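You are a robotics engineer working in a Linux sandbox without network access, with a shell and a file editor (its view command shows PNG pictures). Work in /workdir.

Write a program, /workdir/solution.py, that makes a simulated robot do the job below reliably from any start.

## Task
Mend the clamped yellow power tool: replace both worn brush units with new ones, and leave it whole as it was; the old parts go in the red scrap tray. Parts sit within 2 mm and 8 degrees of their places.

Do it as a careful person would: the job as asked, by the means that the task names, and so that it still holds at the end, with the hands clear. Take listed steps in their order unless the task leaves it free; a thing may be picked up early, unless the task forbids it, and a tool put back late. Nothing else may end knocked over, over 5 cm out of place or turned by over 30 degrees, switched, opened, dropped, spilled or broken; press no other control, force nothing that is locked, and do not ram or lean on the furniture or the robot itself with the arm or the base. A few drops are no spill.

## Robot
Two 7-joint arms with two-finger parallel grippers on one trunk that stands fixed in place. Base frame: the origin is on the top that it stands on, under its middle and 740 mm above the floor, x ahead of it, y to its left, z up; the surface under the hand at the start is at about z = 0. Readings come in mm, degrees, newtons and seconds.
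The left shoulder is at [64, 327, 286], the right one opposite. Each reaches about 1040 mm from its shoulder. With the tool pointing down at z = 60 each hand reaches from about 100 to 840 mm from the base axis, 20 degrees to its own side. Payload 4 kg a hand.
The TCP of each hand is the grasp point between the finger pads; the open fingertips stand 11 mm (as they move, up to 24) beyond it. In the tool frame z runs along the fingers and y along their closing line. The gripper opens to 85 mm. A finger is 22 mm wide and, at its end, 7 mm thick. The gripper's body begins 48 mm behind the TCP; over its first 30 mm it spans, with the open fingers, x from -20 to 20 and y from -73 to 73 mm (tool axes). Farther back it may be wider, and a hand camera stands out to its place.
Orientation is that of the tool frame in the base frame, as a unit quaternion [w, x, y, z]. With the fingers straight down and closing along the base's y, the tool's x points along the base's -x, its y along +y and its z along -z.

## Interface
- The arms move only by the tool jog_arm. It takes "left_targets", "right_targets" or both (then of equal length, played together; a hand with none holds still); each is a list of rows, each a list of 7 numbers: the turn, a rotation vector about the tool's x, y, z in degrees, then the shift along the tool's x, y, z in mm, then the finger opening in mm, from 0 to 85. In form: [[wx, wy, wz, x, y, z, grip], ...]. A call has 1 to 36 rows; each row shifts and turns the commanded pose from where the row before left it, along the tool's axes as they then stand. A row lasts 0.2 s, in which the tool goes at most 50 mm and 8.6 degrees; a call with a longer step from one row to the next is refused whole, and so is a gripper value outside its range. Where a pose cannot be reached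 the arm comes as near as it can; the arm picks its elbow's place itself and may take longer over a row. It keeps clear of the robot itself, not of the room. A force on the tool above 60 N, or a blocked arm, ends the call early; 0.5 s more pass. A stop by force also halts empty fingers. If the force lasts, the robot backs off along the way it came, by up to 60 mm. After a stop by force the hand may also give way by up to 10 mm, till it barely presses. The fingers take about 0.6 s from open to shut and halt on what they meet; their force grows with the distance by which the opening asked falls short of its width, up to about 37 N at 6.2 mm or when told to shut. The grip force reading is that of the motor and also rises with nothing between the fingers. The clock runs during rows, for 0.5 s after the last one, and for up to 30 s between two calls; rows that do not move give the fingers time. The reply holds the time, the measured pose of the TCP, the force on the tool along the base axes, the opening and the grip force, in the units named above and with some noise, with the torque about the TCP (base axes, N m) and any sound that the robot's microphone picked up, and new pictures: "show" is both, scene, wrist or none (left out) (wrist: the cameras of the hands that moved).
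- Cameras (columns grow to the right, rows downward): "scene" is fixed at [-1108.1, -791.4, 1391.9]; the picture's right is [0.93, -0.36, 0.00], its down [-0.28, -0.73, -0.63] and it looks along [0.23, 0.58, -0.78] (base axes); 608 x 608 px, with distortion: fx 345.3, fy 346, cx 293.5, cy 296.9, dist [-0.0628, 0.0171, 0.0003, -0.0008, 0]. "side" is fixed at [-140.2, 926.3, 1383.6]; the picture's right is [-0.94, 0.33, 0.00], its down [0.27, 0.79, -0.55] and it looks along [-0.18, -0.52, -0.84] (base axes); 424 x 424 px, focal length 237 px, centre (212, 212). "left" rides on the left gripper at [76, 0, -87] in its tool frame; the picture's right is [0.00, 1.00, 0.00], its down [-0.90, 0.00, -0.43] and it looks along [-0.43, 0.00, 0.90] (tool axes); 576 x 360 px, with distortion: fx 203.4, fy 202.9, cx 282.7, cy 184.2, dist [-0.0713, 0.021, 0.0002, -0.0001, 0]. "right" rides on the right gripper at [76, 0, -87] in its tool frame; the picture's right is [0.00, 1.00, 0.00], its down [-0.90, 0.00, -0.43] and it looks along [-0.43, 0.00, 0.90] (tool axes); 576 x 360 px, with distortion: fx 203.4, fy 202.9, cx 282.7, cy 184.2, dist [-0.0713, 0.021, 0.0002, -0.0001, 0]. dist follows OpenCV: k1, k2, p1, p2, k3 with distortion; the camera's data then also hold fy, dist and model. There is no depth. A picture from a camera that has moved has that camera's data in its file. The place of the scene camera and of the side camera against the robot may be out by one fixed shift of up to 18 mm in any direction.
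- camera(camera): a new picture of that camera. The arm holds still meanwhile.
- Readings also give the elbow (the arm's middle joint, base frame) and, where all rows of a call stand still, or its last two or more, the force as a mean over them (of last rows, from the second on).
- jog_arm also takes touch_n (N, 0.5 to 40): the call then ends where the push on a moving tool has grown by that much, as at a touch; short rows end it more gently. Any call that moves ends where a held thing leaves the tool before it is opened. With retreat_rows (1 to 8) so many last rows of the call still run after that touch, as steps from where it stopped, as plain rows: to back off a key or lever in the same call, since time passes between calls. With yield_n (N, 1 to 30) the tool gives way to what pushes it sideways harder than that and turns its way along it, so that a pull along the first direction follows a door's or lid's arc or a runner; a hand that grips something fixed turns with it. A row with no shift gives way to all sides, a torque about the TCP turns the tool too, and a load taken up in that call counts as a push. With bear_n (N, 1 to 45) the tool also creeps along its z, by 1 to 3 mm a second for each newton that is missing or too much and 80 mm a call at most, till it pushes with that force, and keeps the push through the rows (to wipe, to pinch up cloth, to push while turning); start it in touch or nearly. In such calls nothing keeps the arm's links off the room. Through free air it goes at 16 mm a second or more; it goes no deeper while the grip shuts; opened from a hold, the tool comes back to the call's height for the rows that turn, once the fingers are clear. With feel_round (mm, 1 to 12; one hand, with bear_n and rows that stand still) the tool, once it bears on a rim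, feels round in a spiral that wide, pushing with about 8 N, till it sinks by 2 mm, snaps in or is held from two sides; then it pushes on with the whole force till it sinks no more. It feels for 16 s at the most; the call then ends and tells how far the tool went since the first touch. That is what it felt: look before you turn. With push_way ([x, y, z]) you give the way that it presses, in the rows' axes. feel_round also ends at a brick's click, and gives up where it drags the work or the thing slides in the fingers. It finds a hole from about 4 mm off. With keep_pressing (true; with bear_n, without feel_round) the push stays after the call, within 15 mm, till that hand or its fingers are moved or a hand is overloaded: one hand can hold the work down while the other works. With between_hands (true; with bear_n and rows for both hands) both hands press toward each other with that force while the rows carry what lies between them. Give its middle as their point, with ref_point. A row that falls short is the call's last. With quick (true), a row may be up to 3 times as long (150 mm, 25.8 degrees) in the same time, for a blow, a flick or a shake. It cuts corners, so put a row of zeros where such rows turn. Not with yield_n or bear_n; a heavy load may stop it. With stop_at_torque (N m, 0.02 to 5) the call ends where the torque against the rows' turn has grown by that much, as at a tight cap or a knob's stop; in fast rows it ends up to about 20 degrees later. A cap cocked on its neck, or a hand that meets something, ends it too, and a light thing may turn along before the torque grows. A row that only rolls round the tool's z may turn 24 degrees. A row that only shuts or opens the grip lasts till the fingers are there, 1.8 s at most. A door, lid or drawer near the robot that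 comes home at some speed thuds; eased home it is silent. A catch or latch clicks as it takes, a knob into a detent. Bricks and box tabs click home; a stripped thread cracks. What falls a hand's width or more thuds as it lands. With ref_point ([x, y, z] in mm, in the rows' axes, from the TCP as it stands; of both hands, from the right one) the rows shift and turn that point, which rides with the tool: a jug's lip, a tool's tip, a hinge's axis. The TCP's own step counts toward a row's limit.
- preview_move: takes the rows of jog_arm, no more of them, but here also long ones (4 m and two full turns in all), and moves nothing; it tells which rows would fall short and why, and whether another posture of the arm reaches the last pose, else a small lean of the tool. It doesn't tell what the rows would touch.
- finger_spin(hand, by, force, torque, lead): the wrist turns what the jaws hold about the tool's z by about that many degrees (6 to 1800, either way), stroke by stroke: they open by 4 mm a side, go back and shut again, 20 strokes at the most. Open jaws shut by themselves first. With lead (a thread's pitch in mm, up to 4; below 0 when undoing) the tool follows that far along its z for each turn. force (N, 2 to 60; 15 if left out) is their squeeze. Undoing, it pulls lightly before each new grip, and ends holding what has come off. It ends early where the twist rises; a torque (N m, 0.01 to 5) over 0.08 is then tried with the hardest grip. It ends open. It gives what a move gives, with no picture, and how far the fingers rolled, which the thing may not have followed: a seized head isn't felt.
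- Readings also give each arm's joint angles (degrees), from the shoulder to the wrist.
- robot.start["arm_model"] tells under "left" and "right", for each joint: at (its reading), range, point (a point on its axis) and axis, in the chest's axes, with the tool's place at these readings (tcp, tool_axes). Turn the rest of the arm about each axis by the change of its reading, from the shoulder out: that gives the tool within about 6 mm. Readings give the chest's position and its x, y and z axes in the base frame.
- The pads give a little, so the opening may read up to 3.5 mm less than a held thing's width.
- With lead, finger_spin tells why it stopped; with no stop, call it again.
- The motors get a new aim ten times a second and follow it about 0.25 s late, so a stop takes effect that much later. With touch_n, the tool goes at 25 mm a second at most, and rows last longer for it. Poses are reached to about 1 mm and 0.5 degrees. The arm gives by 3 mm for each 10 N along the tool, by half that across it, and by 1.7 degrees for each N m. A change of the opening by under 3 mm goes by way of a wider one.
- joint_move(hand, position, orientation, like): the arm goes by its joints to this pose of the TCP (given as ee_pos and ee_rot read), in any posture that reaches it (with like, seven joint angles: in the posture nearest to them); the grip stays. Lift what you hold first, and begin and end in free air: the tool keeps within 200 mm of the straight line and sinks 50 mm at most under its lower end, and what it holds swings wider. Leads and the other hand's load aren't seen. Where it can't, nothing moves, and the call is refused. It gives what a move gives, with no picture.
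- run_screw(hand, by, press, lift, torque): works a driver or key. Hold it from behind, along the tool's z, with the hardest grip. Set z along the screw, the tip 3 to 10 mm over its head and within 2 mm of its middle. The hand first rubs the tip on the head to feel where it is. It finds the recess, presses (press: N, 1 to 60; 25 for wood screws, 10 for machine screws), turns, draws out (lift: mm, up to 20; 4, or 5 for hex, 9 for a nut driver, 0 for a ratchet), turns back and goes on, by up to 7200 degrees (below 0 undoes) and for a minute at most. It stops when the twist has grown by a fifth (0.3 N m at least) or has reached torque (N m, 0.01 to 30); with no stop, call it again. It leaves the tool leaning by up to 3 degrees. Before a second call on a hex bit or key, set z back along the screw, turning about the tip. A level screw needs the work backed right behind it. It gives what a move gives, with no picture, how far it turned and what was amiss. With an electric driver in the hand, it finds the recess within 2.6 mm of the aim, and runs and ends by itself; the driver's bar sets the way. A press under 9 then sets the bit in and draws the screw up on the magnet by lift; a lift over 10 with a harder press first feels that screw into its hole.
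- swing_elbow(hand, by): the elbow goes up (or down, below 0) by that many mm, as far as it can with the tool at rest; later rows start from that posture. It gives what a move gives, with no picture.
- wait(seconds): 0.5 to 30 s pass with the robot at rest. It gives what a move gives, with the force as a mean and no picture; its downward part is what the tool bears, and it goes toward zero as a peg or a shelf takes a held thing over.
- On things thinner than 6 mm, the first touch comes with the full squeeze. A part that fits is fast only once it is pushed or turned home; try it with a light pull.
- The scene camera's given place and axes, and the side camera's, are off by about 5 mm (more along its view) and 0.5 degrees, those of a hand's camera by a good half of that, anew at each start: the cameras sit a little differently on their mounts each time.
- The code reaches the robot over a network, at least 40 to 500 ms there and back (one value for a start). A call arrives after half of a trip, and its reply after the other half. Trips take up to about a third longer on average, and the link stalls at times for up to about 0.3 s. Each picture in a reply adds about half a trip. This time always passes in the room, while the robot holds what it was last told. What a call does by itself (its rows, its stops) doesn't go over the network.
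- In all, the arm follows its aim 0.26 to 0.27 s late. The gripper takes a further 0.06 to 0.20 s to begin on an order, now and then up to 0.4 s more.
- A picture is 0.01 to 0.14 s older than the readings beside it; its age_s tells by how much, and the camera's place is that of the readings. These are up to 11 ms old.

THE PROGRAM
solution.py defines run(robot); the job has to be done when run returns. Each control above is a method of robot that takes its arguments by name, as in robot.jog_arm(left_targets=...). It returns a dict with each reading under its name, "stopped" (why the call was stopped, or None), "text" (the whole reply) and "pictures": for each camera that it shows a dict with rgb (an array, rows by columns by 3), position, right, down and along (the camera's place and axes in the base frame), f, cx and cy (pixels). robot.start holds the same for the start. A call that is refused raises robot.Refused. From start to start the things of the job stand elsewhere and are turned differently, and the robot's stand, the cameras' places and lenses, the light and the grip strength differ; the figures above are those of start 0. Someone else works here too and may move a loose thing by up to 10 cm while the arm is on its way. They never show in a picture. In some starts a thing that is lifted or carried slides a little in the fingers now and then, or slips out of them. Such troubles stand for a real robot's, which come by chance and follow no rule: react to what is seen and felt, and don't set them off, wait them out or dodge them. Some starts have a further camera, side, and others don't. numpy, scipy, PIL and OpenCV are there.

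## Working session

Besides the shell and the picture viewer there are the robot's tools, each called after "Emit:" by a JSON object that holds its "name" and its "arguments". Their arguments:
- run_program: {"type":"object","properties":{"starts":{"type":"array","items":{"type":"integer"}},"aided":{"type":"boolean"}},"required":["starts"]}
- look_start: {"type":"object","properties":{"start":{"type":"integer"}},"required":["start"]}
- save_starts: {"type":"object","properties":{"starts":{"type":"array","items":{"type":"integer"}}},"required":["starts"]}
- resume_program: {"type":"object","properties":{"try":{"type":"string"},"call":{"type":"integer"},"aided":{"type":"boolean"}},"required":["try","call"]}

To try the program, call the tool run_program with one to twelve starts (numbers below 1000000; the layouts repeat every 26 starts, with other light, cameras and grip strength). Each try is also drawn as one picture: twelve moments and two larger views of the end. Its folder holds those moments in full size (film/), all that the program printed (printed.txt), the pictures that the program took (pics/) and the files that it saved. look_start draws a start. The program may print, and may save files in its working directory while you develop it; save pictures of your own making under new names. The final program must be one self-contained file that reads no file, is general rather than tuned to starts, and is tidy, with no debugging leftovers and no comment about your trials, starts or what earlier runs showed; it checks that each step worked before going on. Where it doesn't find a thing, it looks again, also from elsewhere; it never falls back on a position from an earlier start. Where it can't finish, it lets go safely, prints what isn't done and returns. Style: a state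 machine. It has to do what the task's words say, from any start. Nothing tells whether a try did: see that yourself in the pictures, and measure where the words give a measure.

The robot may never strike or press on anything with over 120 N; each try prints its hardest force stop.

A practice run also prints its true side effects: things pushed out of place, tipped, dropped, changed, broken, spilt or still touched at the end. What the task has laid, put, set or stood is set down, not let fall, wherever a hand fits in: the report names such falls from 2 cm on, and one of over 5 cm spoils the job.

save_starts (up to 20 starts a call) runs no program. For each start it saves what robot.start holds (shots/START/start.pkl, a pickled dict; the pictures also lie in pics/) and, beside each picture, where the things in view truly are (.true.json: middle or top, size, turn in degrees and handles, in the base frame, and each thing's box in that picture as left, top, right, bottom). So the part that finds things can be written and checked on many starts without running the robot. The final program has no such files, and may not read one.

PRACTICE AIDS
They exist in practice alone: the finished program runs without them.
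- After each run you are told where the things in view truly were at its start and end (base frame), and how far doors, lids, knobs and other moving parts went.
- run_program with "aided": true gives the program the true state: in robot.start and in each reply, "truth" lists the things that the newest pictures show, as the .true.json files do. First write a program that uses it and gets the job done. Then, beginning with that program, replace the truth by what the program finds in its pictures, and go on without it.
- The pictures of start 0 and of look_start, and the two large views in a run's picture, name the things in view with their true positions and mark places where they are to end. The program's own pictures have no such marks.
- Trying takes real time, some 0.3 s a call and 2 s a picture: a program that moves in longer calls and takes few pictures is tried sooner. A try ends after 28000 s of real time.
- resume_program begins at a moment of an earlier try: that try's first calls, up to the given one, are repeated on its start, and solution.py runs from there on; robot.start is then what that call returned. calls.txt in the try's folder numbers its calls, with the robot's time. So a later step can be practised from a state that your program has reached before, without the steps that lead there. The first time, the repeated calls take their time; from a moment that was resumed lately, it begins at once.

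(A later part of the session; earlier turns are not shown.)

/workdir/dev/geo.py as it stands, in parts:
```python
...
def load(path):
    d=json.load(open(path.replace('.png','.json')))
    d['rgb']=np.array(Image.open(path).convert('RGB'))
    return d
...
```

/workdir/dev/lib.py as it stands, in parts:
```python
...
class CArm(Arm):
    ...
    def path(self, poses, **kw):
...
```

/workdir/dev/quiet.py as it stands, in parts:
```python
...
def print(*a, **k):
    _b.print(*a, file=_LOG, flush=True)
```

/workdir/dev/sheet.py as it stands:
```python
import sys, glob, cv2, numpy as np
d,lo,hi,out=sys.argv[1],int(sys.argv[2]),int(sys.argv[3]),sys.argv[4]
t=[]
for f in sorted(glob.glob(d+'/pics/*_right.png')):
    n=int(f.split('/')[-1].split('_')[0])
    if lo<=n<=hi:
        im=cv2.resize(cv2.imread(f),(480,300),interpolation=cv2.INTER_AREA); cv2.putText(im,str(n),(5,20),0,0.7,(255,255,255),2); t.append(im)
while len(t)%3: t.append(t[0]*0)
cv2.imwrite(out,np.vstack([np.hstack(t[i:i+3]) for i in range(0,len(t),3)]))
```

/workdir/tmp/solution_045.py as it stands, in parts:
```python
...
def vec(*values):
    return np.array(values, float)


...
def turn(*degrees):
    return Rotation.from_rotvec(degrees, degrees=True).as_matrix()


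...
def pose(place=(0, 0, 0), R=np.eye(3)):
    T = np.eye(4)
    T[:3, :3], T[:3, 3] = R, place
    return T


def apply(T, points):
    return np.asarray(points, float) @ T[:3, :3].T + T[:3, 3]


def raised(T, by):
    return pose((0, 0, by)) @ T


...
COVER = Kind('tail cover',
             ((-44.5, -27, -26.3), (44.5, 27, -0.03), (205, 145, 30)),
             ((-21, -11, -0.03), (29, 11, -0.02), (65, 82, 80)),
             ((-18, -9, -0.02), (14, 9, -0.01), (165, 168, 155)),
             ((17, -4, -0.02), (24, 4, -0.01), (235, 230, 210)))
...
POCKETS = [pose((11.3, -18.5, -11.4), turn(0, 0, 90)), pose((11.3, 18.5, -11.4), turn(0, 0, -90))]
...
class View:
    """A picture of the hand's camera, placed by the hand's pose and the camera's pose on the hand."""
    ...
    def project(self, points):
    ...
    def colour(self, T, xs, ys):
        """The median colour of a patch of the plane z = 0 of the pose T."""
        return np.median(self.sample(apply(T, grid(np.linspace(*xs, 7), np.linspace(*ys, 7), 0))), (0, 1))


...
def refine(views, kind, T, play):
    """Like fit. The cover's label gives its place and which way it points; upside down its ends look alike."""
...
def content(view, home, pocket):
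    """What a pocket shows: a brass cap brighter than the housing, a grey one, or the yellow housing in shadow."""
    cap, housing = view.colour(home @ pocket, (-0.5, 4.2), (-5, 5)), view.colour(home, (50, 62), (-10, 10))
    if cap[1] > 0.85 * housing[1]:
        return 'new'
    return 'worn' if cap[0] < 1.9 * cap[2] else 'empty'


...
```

```bash
cd /workdir; for s in 500060 500141 500087; do echo == $s; python3 - <<EOF
import glob, json
for i,f in enumerate(sorted(glob.glob('runs/048_start$s/pics/*right*.json'))):
    j=json.load(open(f)); print(i, f.split('/')[-1][:3], [round(x) for x in j['position']], end=' | ')
print()
EOF
done; python3 dev/sheet.py runs/048_start500060 60 200 tmp/a.png; python3 dev/sheet.py runs/048_start500141 45 200 tmp/b.png;  python3 dev/sheet.py runs/048_start500087 80 135 tmp/c.png; ls dev
```

```text
== 500060
0 000 [295, 68, 428] | 1 004 [154, 20, 416] | 2 008 [154, -59, 416] | 3 013 [113, 10, 258] | 4 017 [113, 84, 242] | 5 022 [149, 45, 259] | 6 027 [150, 5, 255] | 7 032 [149, 81, 209] | 8 037 [212, -23, 278] | 9 040 [212, 76, 278] | 10 050 [152, 82, 165] | 11 067 [150, 48, 238] | 12 073 [154, 20, 418] | 13 076 [154, -61, 418] | 14 083 [210, -23, 279] | 15 087 [211, 76, 280] | 16 092 [153, -131, 182] | 17 106 [145, -134, 182] | 18 110 [163, -143, 181] | 19 122 [172, -145, 181] | 20 128 [154, 20, 417] | 21 131 [154, -60, 417] | 22 137 [277, -204, 182] | 23 151 [289, -216, 182] | 24 157 [154, 21, 416] | 25 160 [153, -60, 417] | 26 166 [347, -230, 183] | 27 183 [336, -232, 181] | 28 186 [360, -240, 183] | 29 198 [358, -238, 181] | 30 207 [211, -23, 278] | 31 211 [211, 74, 279] | 32 219 [-21, 265, 180] | 33 228 [-27, 284, 179] | 34 246 [-10, -208, 307] | 35 250 [-54, -163, 158] | 36 255 [151, 48, 236] | 37 269 [-54, -163, 158] | 38 279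 [-54, -162, 158] | 39 283 [152, 47, 238] | 40 289 [-90, 181, 157] | 41 293 [-65, 182, 148] | 42 296 [-67, 177, 131] | 43 305 [97, 17, 206] | 44 317 [98, 16, 206] | 45 326 [99, 17, 206] | 
== 500141
0 000 [298, 37, 450] | 1 004 [153, 21, 416] | 2 008 [153, -59, 416] | 3 013 [110, 9, 257] | 4 017 [110, 84, 242] | 5 022 [146, 46, 259] | 6 026 [147, 6, 255] | 7 031 [148, 82, 210] | 8 036 [210, -22, 279] | 9 039 [211, 75, 279] | 10 048 [151, 83, 166] | 11 060 [198, -176, 182] | 12 063 [198, -176, 306] | 13 069 [170, -90, 182] | 14 076 [249, -28, 154] | 15 080 [242, -23, 120] | 16 090 [172, -92, 182] | 17 104 [160, -39, 181] | 18 107 [160, -39, 306] | 19 113 [154, 22, 417] | 20 116 [154, -58, 417] | 21 123 [160, -42, 183] | 22 127 [211, -23, 278] | 23 131 [210, 75, 280] | 24 137 [344, 22, 418] | 25 140 [343, -59, 417] | 26 143 [174, -289, 416] | 27 146 [174, -368, 416] | 28 154 [159, -40, 180] | 29 159 [173, 181, 415] | 30 162 [153, 21, 416] | 31 166 [154, -59, 416] | 32 172 [160, -48, 181] | 33 185 [160, -44, 181] | 34 188 [160, -43, 306] | 35 193 [154, 22, 417] | 36 196 [153, -59, 417] | 37 202 [161, -43, 182] | 38 207 [210, -24, 278] | 39 210 [211, 76, 279] | 40 215 [344, 22, 418] | 41 218 [344, -59, 417] | 42 222 [174, -289, 418] | 43 225 [174, -369, 417] | 44 229 [172, 182, 417] | 45 232 [154, 21, 417] | 46 235 [154, -59, 417] | 47 241 [160, -42, 182] | 48 247 [211, -21, 278] | 49 250 [211, 76, 280] | 50 258 [345, 21, 417] | 51 261 [343, -59, 417] | 52 264 [173, -289, 418] | 53 267 [174, -369, 417] | 54 271 [172, 181, 417] | 
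== 500087
0 000 [297, -37, 392] | 1 004 [153, 19, 417] | 2 008 [153, -61, 417] | 3 013 [111, 11, 258] | 4 017 [111, 86, 243] | 5 022 [146, 48, 259] | 6 027 [146, 8, 256] | 7 032 [147, 82, 210] | 8 037 [210, -23, 278] | 9 040 [211, 73, 279] | 10 050 [150, 81, 165] | 11 067 [152, 47, 237] | 12 083 [-60, -164, 158] | 13 094 [-54, -164, 157] | 14 099 [150, 46, 238] | 15 114 [-55, -165, 157] | 16 125 [-59, -164, 158] | 17 130 [150, 46, 237] | 18 135 [-22, 199, 182] | 19 140 [-48, 180, 148] | 20 143 [-50, 186, 132] | 21 152 [96, 16, 208] | 22 169 [151, 45, 238] | 23 174 [-17, 152, 182] | 24 179 [-49, 155, 148] | 25 183 [-50, 152, 131] | 26 194 [206, 16, 206] | 27 210 [149, 46, 238] | 28 215 [277, -325, 181] | 29 222 [395, -325, 154] | 30 225 [394, -324, 110] | 31 234 [154, 77, 207] | 32 251 [150, 46, 237] | 
an1.py
ba.py
build.sh
c1.py
c10.py
c11.py
c12.py
c13.py
c14.py
c15.py
c16.py
c17.py
c2.py
c3.py
c4.py
c5.py
c6.py
c7.py
c8.py
c9.py
data.py
drop.py
e1.py
e10.py
e11.py
e12.py
e2.py
e3.py
e4.py
e5.py
e6.py
e7.py
e8.py
e9.py
ed.py
endcheck.py
ev.py
ev2.py
geo.py
kin.py
lib.py
margins.py
mkdrop.py
mont.py
mot.py
o1.py
p1.py
quiet.py
seatstats.py
sheet.py
trace.py
v0.py
v1.py
v2.py
v3.py
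```

View /workdir/tmp/a.png

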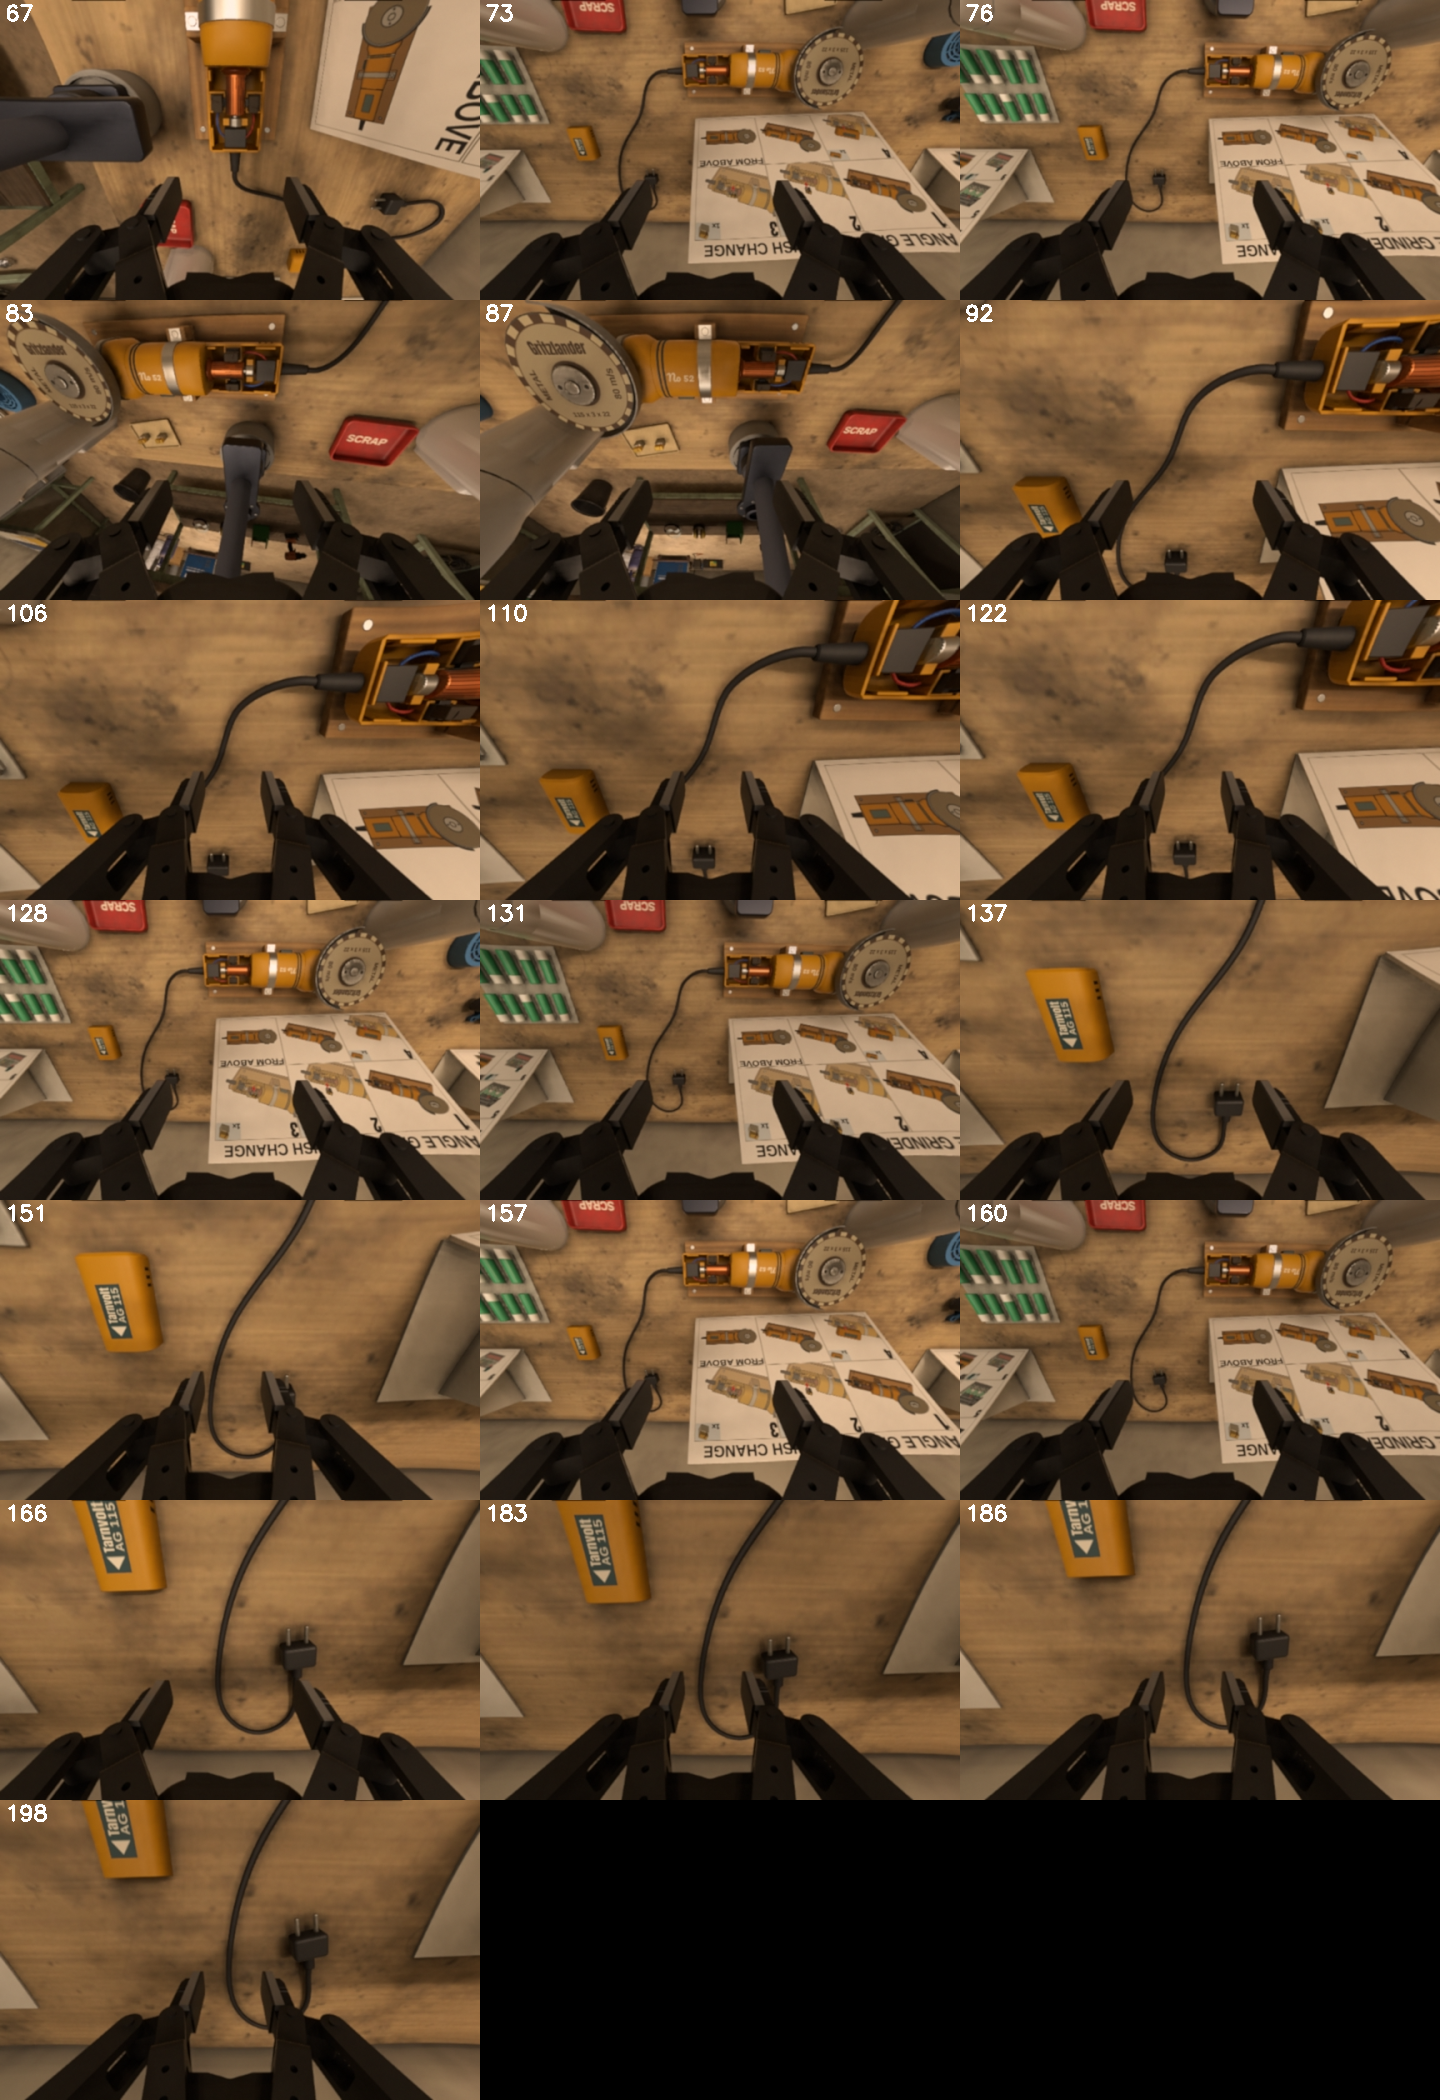

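View /workdir/tmp/b.png

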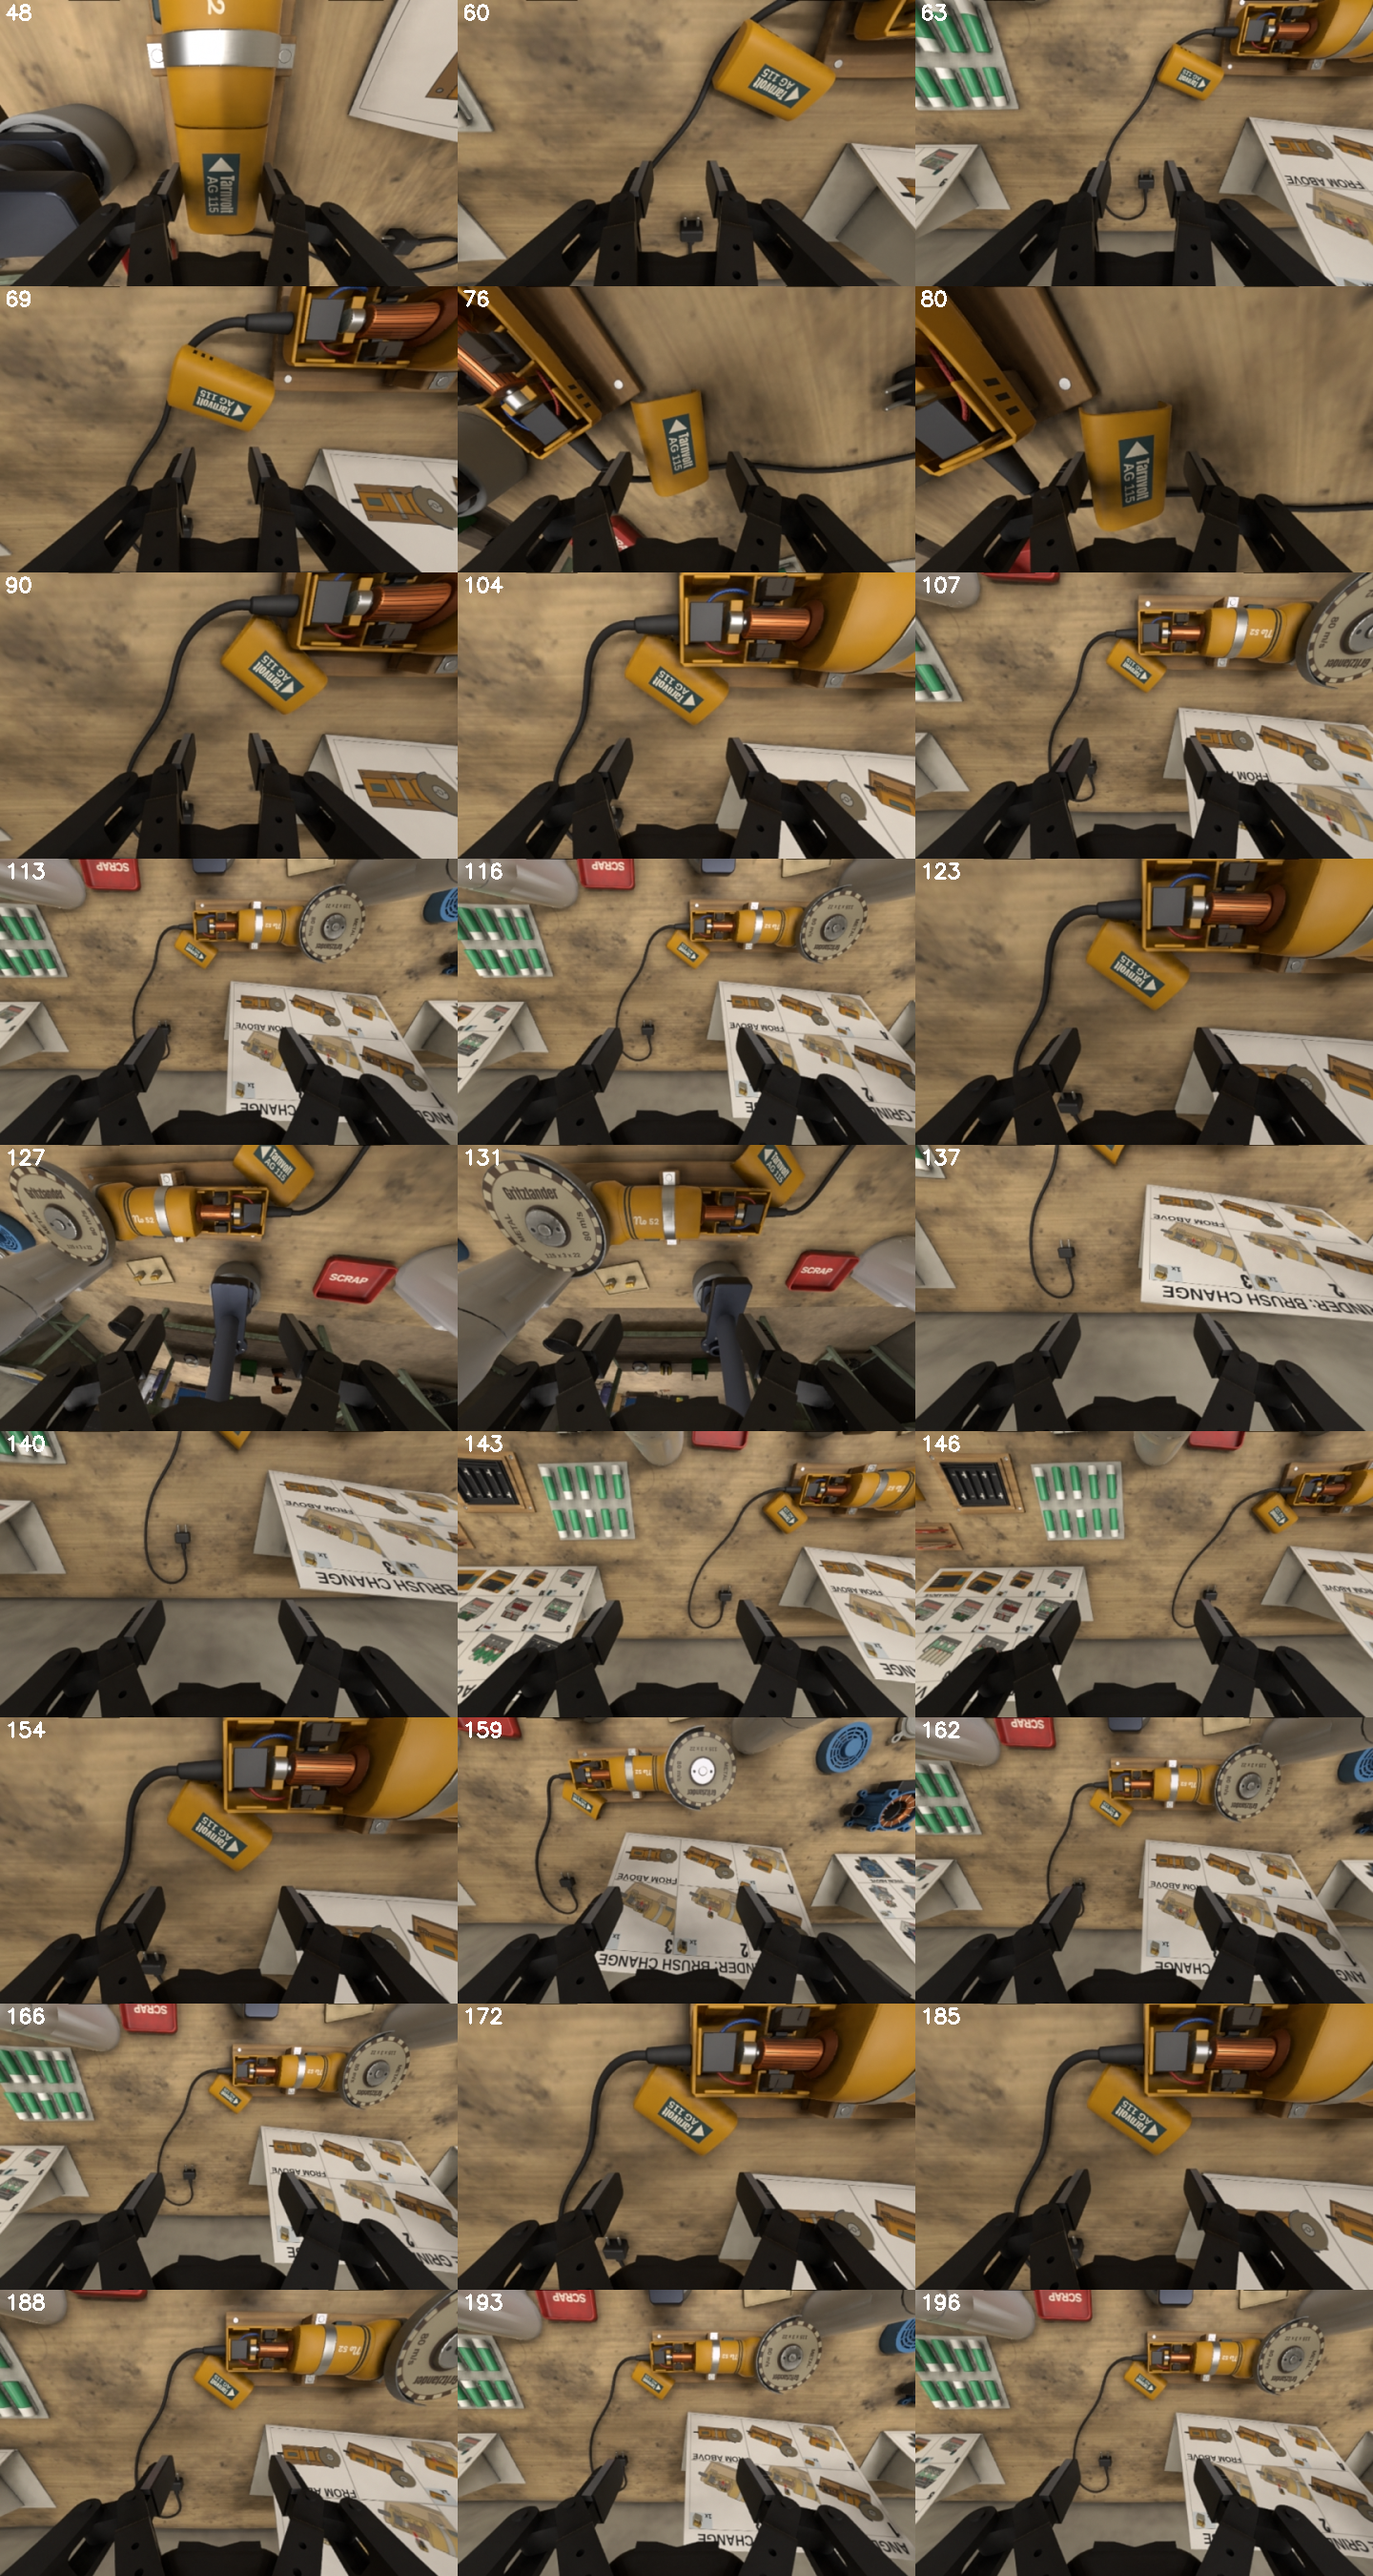

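View /workdir/tmp/c.png

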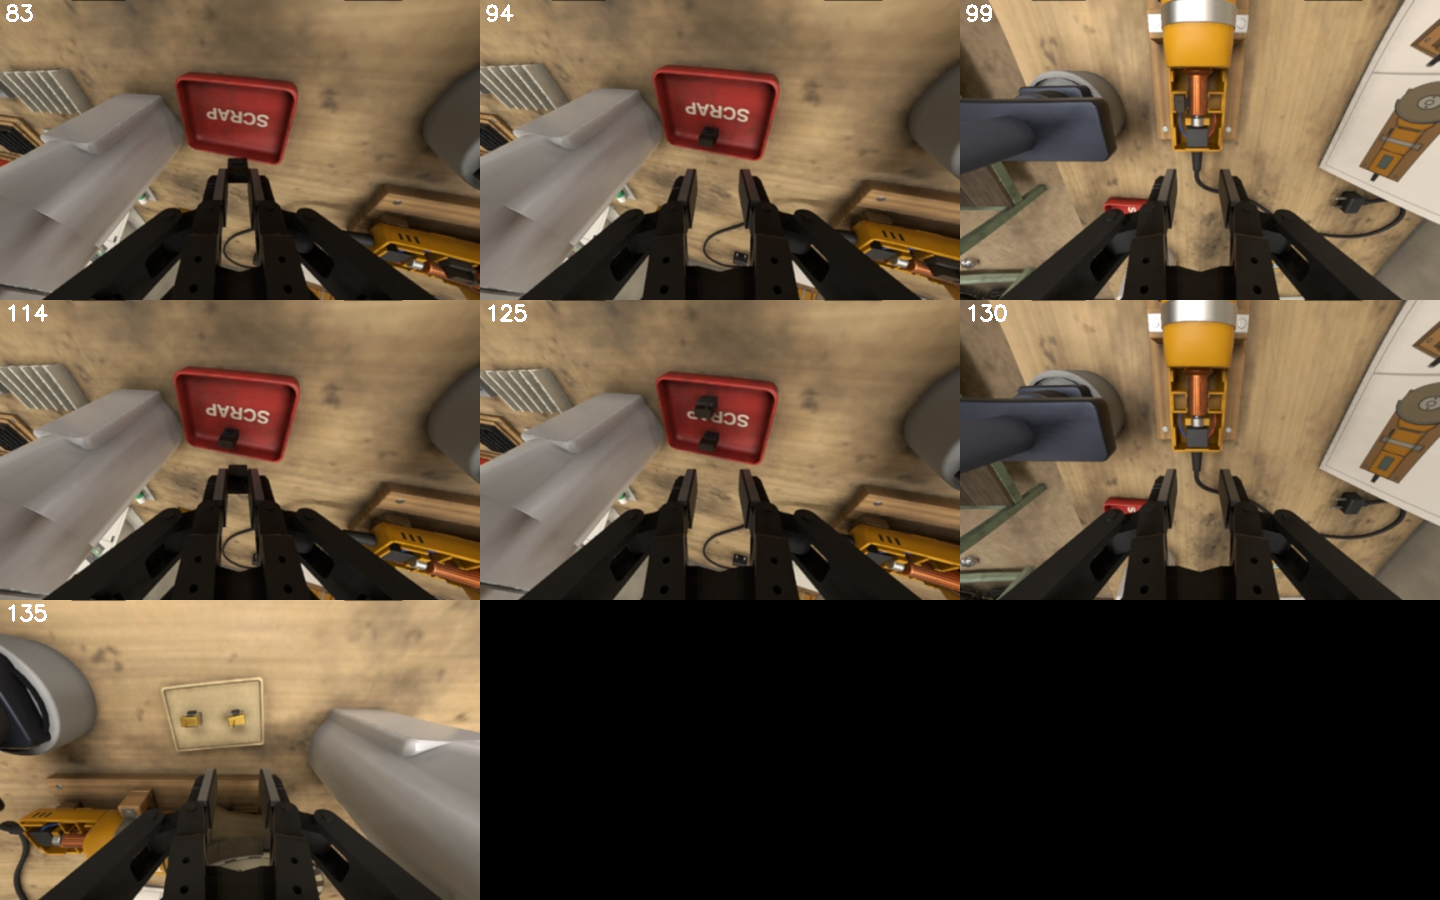

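```bash
cd /workdir && cat dev/endcheck.py; cat runs/048_start500060/pics/067_right.json; echo; cat dev/drop.py; cat dev/mkdrop.py; nproc; ls -d runs/*/ | wc -l; ls shots | wc -l
```

```text
import sys, glob, json, numpy as np, cv2
def sheet(dirs, out):
    rows=[]
    for d in dirs:
        js=sorted(glob.glob(d+'/pics/*_right.json'))
        cams=[json.load(open(j)) for j in js]
        def P(c): 
            return np.array(c.get('position') or c.get('pos'))
        last=P(cams[-1])
        same=[j for j,c in zip(js,cams) if np.linalg.norm(P(c)-last)<5]
        tiles=[]
        for j in (same[0],same[-2],same[-1]):
            im=cv2.imread(j.replace('.json','.png'))
            t=cv2.resize(im[75:215,213:353],(210,210),interpolation=cv2.INTER_CUBIC)
            tiles.append(t)
        r=np.hstack(tiles); cv2.putText(r,d.split('start')[-1],(3,14),0,0.5,(255,255,255),2); cv2.putText(r,d.split('start')[-1],(3,14),0,0.5,(0,0,0),1)
        rows.append(r)
    if len(rows)%2: rows.append(rows[0]*0)
    cv2.imwrite(out,np.vstack([np.hstack(rows[i:i+2]) for i in range(0,len(rows),2)]))
sheet(sorted(glob.glob(sys.argv[1])),sys.argv[2])
{"position": [149.7, 47.5, 237.6], "right": [1.0, 0.0084, -0.0001], "down": [0.0076, -0.9026, 0.4303], "along": [0.0035, -0.4303, -0.9027], "f": 203.4, "cx": 282.7, "cy": 184.2, "fy": 202.9, "dist": [-0.0713, 0.021, 0.0002, -0.0001, 0], "model": "radial", "age_s": 0.046}


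_DROPS = [([401.0, 367.1, 334.4, 375.3, 26.6, 267.5], [('set_aside', 'y<-50')]), ([473.0, 539.1, 310.7, 376.1, -11.9, 355.4], [('close_cover', 'y>-70')]), ([443.7, 442.7, 390.5, 374.2, 40.2, 267.7], [('seat_unit', 'y<60')]), ([413.6, 352.8, 363.1, 374.2, -39.4, 380.0], [('close_cover', 'y>-200')])]
def _setup(job):
    st = job.arm.robot.start; key = vec(*st['left_ee_pos'], *st['right_ee_pos'])
    best = min(_DROPS, key=lambda d: norm(key - d[0]))
    _S['job'] = job; _S['drops'] = list(best[1]) if norm(key - best[0]) < 3 else []; _p('drops', _S['drops'])
def _meddle(proxy, k):
    arm = _S['job'].arm; rows = k['right_targets']
    if arm.load and _S['drops'] and _S['drops'][0][0] == _S['state']:
        test = _S['drops'][0][1]; T = arm.aim
        for i, r in enumerate(rows):
            T = T @ pose(r[3:6], turn(*r[:3])); x, y, z = T[:3, 3]
            if eval(test):
                _S['drops'].pop(0); _p('   DROP at', T[:3, 3].round()); g = rows[0][6]
                wide = min(85, arm.opening + 9); z6 = [0] * 6
                more = [r[:6] + [wide] for r in rows[i:i + 1]]
                return dict(right_targets=(rows[:i] + more + [z6 + [wide]] * 3 + [z6 + [g]] * 5)[:36])
    return k
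"""usage: mkdrop.py "{start: [(state, test), ...]}" -> dev/drop.py"""
import sys, pickle
D = eval(sys.argv[1]); tab = []
for s, d in D.items():
    st = pickle.load(open(f'/workdir/shots/{s}/start.pkl', 'rb'))
    tab.append((list(map(float, st['left_ee_pos'])) + list(map(float, st['right_ee_pos'])), d))
open('/workdir/dev/drop.py', 'w').write(f'''

_DROPS = {tab!r}
def _setup(job):
    st = job.arm.robot.start; key = vec(*st['left_ee_pos'], *st['right_ee_pos'])
    best = min(_DROPS, key=lambda d: norm(key - d[0]))
    _S['job'] = job; _S['drops'] = list(best[1]) if norm(key - best[0]) < 3 else []; _p('drops', _S['drops'])
def _meddle(proxy, k):
    arm = _S['job'].arm; rows = k['right_targets']
    if arm.load and _S['drops'] and _S['drops'][0][0] == _S['state']:
        test = _S['drops'][0][1]; T = arm.aim
        for i, r in enumerate(rows):
            T = T @ pose(r[3:6], turn(*r[:3])); x, y, z = T[:3, 3]
            if eval(test):
                _S['drops'].pop(0); _p('   DROP at', T[:3, 3].round()); g = rows[0][6]
                wide = min(85, arm.opening + 9); z6 = [0] * 6
                more = [r[:6] + [wide] for r in rows[i:i + 1]]
                return dict(right_targets=(rows[:i] + more + [z6 + [wide]] * 3 + [z6 + [g]] * 5)[:36])
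    return k
''')
2
207
26
```

```bash
cd /workdir && cat > dev/pockdata.py <<'EOF'
import sys, glob, json, pickle, importlib.util
sys.path.insert(0,'/workdir/tmp')
from solution_045 import *
def load(j):
    c=json.load(open(j)); c['rgb']=cv2.imread(j.replace('.json','.png'))[...,::-1].copy()
    u,_,v=np.linalg.svd(vec(c['right'],c['down'],c['along']).T)
    return c, pose(c['position'],u@v)
out=[]
for d in sorted(glob.glob('runs/0[234]*')):
    js=sorted(glob.glob(d+'/pics/*_right.json'))
    P=np.array([json.load(open(j))['position'] for j in js]) if js else []
    if len(js)<12: continue
    s=[i for i in range(3,9) if norm(P[i]-(150,46,259))<9]
    if not s: continue
    c,T=load(js[s[0]]); v=View(c,T,np.eye(4))
    home,q=refine([v],COVER,pose((151,5.5,82.4),turn(0,0,90)),(5,5,0,0,0,3))
    if q<0.8: print('bad',d,q); continue
    views=[load(j) for j,p in list(zip(js,P))[10:] if norm(p-(151,47,237))<9 ]
    views=[(c,T) for c,T in views if c['right'][0]>0.9]
    trays=[load(j) for j,p in list(zip(js,P))[10:] if norm(p-(-57,-163,158))<15]
    out.append(dict(d=d,home=home,shut=(c,T),views=views,trays=trays))
print(len(out)); pickle.dump(out,open('tmp/pock.pkl','wb'))
EOF
time python3 dev/pockdata.py; ls -la tmp/pock.pkl
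```

```text
162
-rw-r--r-- 1 agent agent 1041003507 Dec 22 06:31 tmp/pock.pkl
real	0m21.472s
user	0m16.927s
sys	0m3.125s
```

```bash
cd /workdir && cat > dev/pockfeat.py <<'EOF'
import sys, pickle
sys.path.insert(0,'/workdir/tmp')
from solution_045 import *
import matplotlib; matplotlib.use('Agg'); import matplotlib.pyplot as plt
D=pickle.load(open('tmp/pock.pkl','rb'))
R=[]
for r in D:
    n=len(r['views'])
    if n!=6: lab=None
    else: lab=[('worn','worn'),('empty','worn'),('empty','empty'),('new','empty'),('new','new'),None]
    for k,(c,T) in enumerate(r['views']):
        L=lab[k] if lab else (('worn','worn') if k==0 and '500141' not in r['d'] else None)
        if L is None: continue
        v=View(c,T,np.eye(4)); home=r['home']
        h=v.colour(home,(50,62),(-10,10))
        for p,l in zip(POCKETS,L):
            R.append((r['d'],k,l,v.colour(home@p,(-0.5,4.2),(-5,5)),h,content(v,home,p)))
pickle.dump(R,open('tmp/pockfeat.pkl','wb'))
print(len(R),[(x[0],x[1],x[2],x[3],x[4],x[5]) for x in R if x[2]!=x[5]])
EOF
python3 dev/pockfeat.py 2>&1 | tail -5 | cut -c1-2500
```

```text
Traceback (most recent call last):
  File "/workdir/dev/pockfeat.py", line 4, in <module>
    import matplotlib; matplotlib.use('Agg'); import matplotlib.pyplot as plt
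    ^^^^^^^^^^^^^^^^^
ModuleNotFoundError: No module named 'matplotlib'
```

```bash
cd /workdir && sed -i '/matplotlib/d' dev/pockfeat.py && python3 dev/pockfeat.py 2>&1 | tail -5 | cut -c1-2500; cat > dev/pf2.py <<'EOF'
import pickle, numpy as np
np.set_printoptions(precision=2,suppress=True)
R=pickle.load(open('tmp/pockfeat.pkl','rb'))
F={'r/b':lambda c,h:c[0]/c[2],'r/g':lambda c,h:c[0]/c[1],'g/hg':lambda c,h:c[1]/h[1],'r/hr':lambda c,h:c[0]/h[0],'b/hb':lambda c,h:c[2]/max(h[2],1),
 'rel r/b':lambda c,h:(c[0]/h[0])/(c[2]/h[2]),'rel r/g':lambda c,h:(c[0]/h[0])/(c[1]/h[1]),'rel g/b':lambda c,h:(c[1]/h[1])/(c[2]/h[2])}
for n,f in F.items():
    print(n, *[f"{l}: {np.percentile([f(x[3],x[4]) for x in R if x[2]==l],[0,1,50,99,100])}" for l in ('worn','empty','new')],sep='  ')
print('housing',np.percentile([x[4] for x in R],[0,1,50,99,100],axis=0))
EOF
python3 dev/pf2.py
```

```text
1312 [('runs/027_start10', 3, 'new', array([89., 59., 26.]), array([173., 119.,  33.]), 'empty'), ('runs/027_start10', 4, 'new', array([80., 54., 23.]), array([159., 109.,  29.]), 'empty'), ('runs/027_start10', 4, 'new', array([88., 60., 31.]), array([159., 109.,  29.]), 'empty'), ('runs/048_start500060', 0, 'worn', array([59., 44., 31.]), array([185., 113.,  23.]), 'empty')]
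r/b  worn: [1.15 1.17 1.36 1.64 1.9 ]  empty: [2.07 2.16 2.83 3.9  4.09]  new: [1.39 1.76 2.74 3.41 3.48]
r/g  worn: [1.04 1.05 1.14 1.27 1.34]  empty: [1.26 1.27 1.41 1.57 1.62]  new: [1.   1.   1.22 1.36 1.51]
g/hg  worn: [0.38 0.38 0.43 0.51 0.54]  empty: [0.38 0.44 0.53 0.67 0.69]  new: [0.5  0.96 1.08 1.51 1.57]
r/hr  worn: [0.3  0.31 0.35 0.57 0.6 ]  empty: [0.4  0.45 0.53 0.8  0.85]  new: [0.5  0.85 0.95 1.28 1.33]
b/hb  worn: [1.13 1.18 1.38 1.59 1.65]  empty: [0.59 0.71 0.97 1.45 1.65]  new: [0.79 1.54 1.83 2.78 2.98]
rel r/b  worn: [0.21 0.22 0.25 0.44 0.46]  empty: [0.39 0.42 0.54 0.92 1.01]  new: [0.38 0.42 0.51 0.64 0.65]
rel r/g  worn: [0.77 0.78 0.81 1.12 1.13]  empty: [0.9  0.93 1.   1.35 1.41]  new: [0.77 0.79 0.87 1.   1.04]
rel g/b  worn: [0.26 0.28 0.31 0.4  0.41]  empty: [0.41 0.44 0.54 0.69 0.75]  new: [0.48 0.5  0.59 0.65 0.67]
housing [[135.    86.    17.  ]
 [146.11  97.22  22.  ]
 [186.   132.    35.  ]
 [255.   255.    88.  ]
 [255.   255.    96.  ]]
```

```bash
cd /workdir && cat > dev/pf3.py <<'EOF'
import sys, pickle
sys.path.insert(0,'/workdir/tmp')
from solution_045 import *
np.set_printoptions(precision=2,suppress=True,linewidth=200)
D=pickle.load(open('tmp/pock.pkl','rb'))
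R=[]; tiles=[]
for r in D:
    n=len(r['views'])
    lab=None if n!=6 or '027_start10' in r['d'] else [('worn','worn'),('empty','worn'),('empty','empty'),('new','empty'),('new','new'),None]
    if '500060' in r['d']: lab=[('worn','worn')]*2+[('worn','empty')]
    for k,(c,T) in enumerate(r['views']):
        L=lab[k] if lab else (('worn','worn') if k==0 and '500141' not in r['d'] else None)
        if L is None: continue
        v=View(c,T,np.eye(4)); home=r['home']
        refs=dict(h=v.colour(home,(50,62),(-10,10)), block=v.colour(raised(home,-18),(-33,-23),(-6,6)), wood=np.median(v.rgb[:len(v.rgb)//2],(0,1)), all=np.median(v.rgb,(0,1)))
        for p,l in zip(POCKETS,L):
            R.append((r['d'],k,l,v.colour(home@p,(-0.5,4.2),(-5,5)),refs))
        if k==1 and (len(tiles)<3 or '500060' in r['d']):
            im=cv2.resize(v.rgb[60:220,200:360,::-1],None,fx=2.5,fy=2.5,interpolation=cv2.INTER_CUBIC)
            for T2,xs,ys in [(raised(home,-18),(-33,-23),(-6,6)),(home,(50,62),(-10,10))]+[(home@p,(-0.5,4.2),(-5,5)) for p in POCKETS]:
                q=(v.project(apply(T2,[(xs[0],ys[0],0),(xs[1],ys[0],0),(xs[1],ys[1],0),(xs[0],ys[1],0)]))-(200,60)+0.5)*2.5
                cv2.polylines(im,[np.int32(q)],True,(0,255,0),1)
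            tiles.append(im)
cv2.imwrite('tmp/a.png',np.hstack(tiles))
pickle.dump(R,open('tmp/pockfeat.pkl','wb'))
for ref in ('block','wood','all'):
  print(ref, np.percentile([x[4][ref][0]/x[4][ref][2] for x in R],[0,1,50,99,100]))
  for n,f in {'rel r/b':lambda c,h:(c[0]/h[0])/(c[2]/h[2]),'rel g/b':lambda c,h:(c[1]/h[1])/(c[2]/h[2]),'rel r/g':lambda c,h:(c[0]/h[0])/(c[1]/h[1]),'g':lambda c,h:c[1]/h[1],'r':lambda c,h:c[0]/h[0]}.items():
    print('  ',n, *[f"{l}: {np.percentile([f(x[3],x[4][ref]) for x in R if x[2]==l],[0,1,50,99,100])}" for l in ('worn','empty','new')],sep='  ')
EOF
python3 dev/pf3.py
```

```text
block [0.95 0.95 1.07 1.24 1.42]
    rel r/b  worn: [1.18 1.2  1.27 1.36 1.39]  empty: [2.04 2.16 2.63 3.4  3.71]  new: [1.35 1.71 2.59 2.8  2.85]
    rel g/b  worn: [1.09 1.1  1.15 1.21 1.24]  empty: [1.6  1.66 1.93 2.4  2.47]  new: [1.38 1.68 2.16 2.3  2.35]
    rel r/g  worn: [1.05 1.07 1.1  1.15 1.17]  empty: [1.23 1.29 1.37 1.46 1.55]  new: [0.98 0.98 1.19 1.23 1.24]
    g  worn: [0.74 0.75 0.86 0.95 1.07]  empty: [0.74 0.83 1.05 1.37 1.44]  new: [1.62 1.75 2.12 2.99 3.13]
    r  worn: [0.8  0.84 0.94 1.04 1.16]  empty: [1.1  1.18 1.44 1.83 1.9 ]  new: [1.59 1.72 2.56 3.47 3.7 ]
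wood [1.28 1.38 1.75 2.08 2.37]
    rel r/b  worn: [0.72 0.73 0.77 0.9  0.96]  empty: [1.22 1.34 1.61 2.11 2.37]  new: [1.05 1.12 1.56 1.73 1.78]
    rel g/b  worn: [0.79 0.8  0.83 0.87 0.89]  empty: [1.17 1.21 1.4  1.75 1.87]  new: [1.07 1.23 1.56 1.69 1.72]
    rel r/g  worn: [0.89 0.9  0.93 1.09 1.12]  empty: [1.05 1.08 1.15 1.33 1.4 ]  new: [0.83 0.9  1.   1.04 1.05]
    g  worn: [0.42 0.43 0.51 0.56 0.56]  empty: [0.42 0.5  0.62 0.78 0.8 ]  new: [1.   1.01 1.26 1.73 1.74]
    r  worn: [0.38 0.41 0.47 0.57 0.61]  empty: [0.53 0.59 0.72 0.87 0.91]  new: [1.   1.   1.27 1.69 1.72]
all [1.38 1.39 1.62 1.92 2.22]
    rel r/b  worn: [0.79 0.79 0.83 0.87 0.9 ]  empty: [1.35 1.45 1.74 2.25 2.54]  new: [0.96 1.2  1.7  1.85 1.87]
    rel g/b  worn: [0.84 0.85 0.88 0.92 0.92]  empty: [1.23 1.29 1.48 1.85 1.97]  new: [1.06 1.29 1.66 1.78 1.8 ]
    rel r/g  worn: [0.91 0.91 0.94 0.98 1.  ]  empty: [1.1  1.11 1.17 1.25 1.32]  new: [0.85 0.86 1.02 1.06 1.07]
    g  worn: [0.48 0.5  0.59 0.66 0.68]  empty: [0.5  0.56 0.72 0.95 0.97]  new: [1.09 1.16 1.46 2.02 2.18]
    r  worn: [0.45 0.48 0.55 0.62 0.64]  empty: [0.64 0.67 0.85 1.06 1.11]  new: [1.01 1.01 1.5  2.02 2.22]
```

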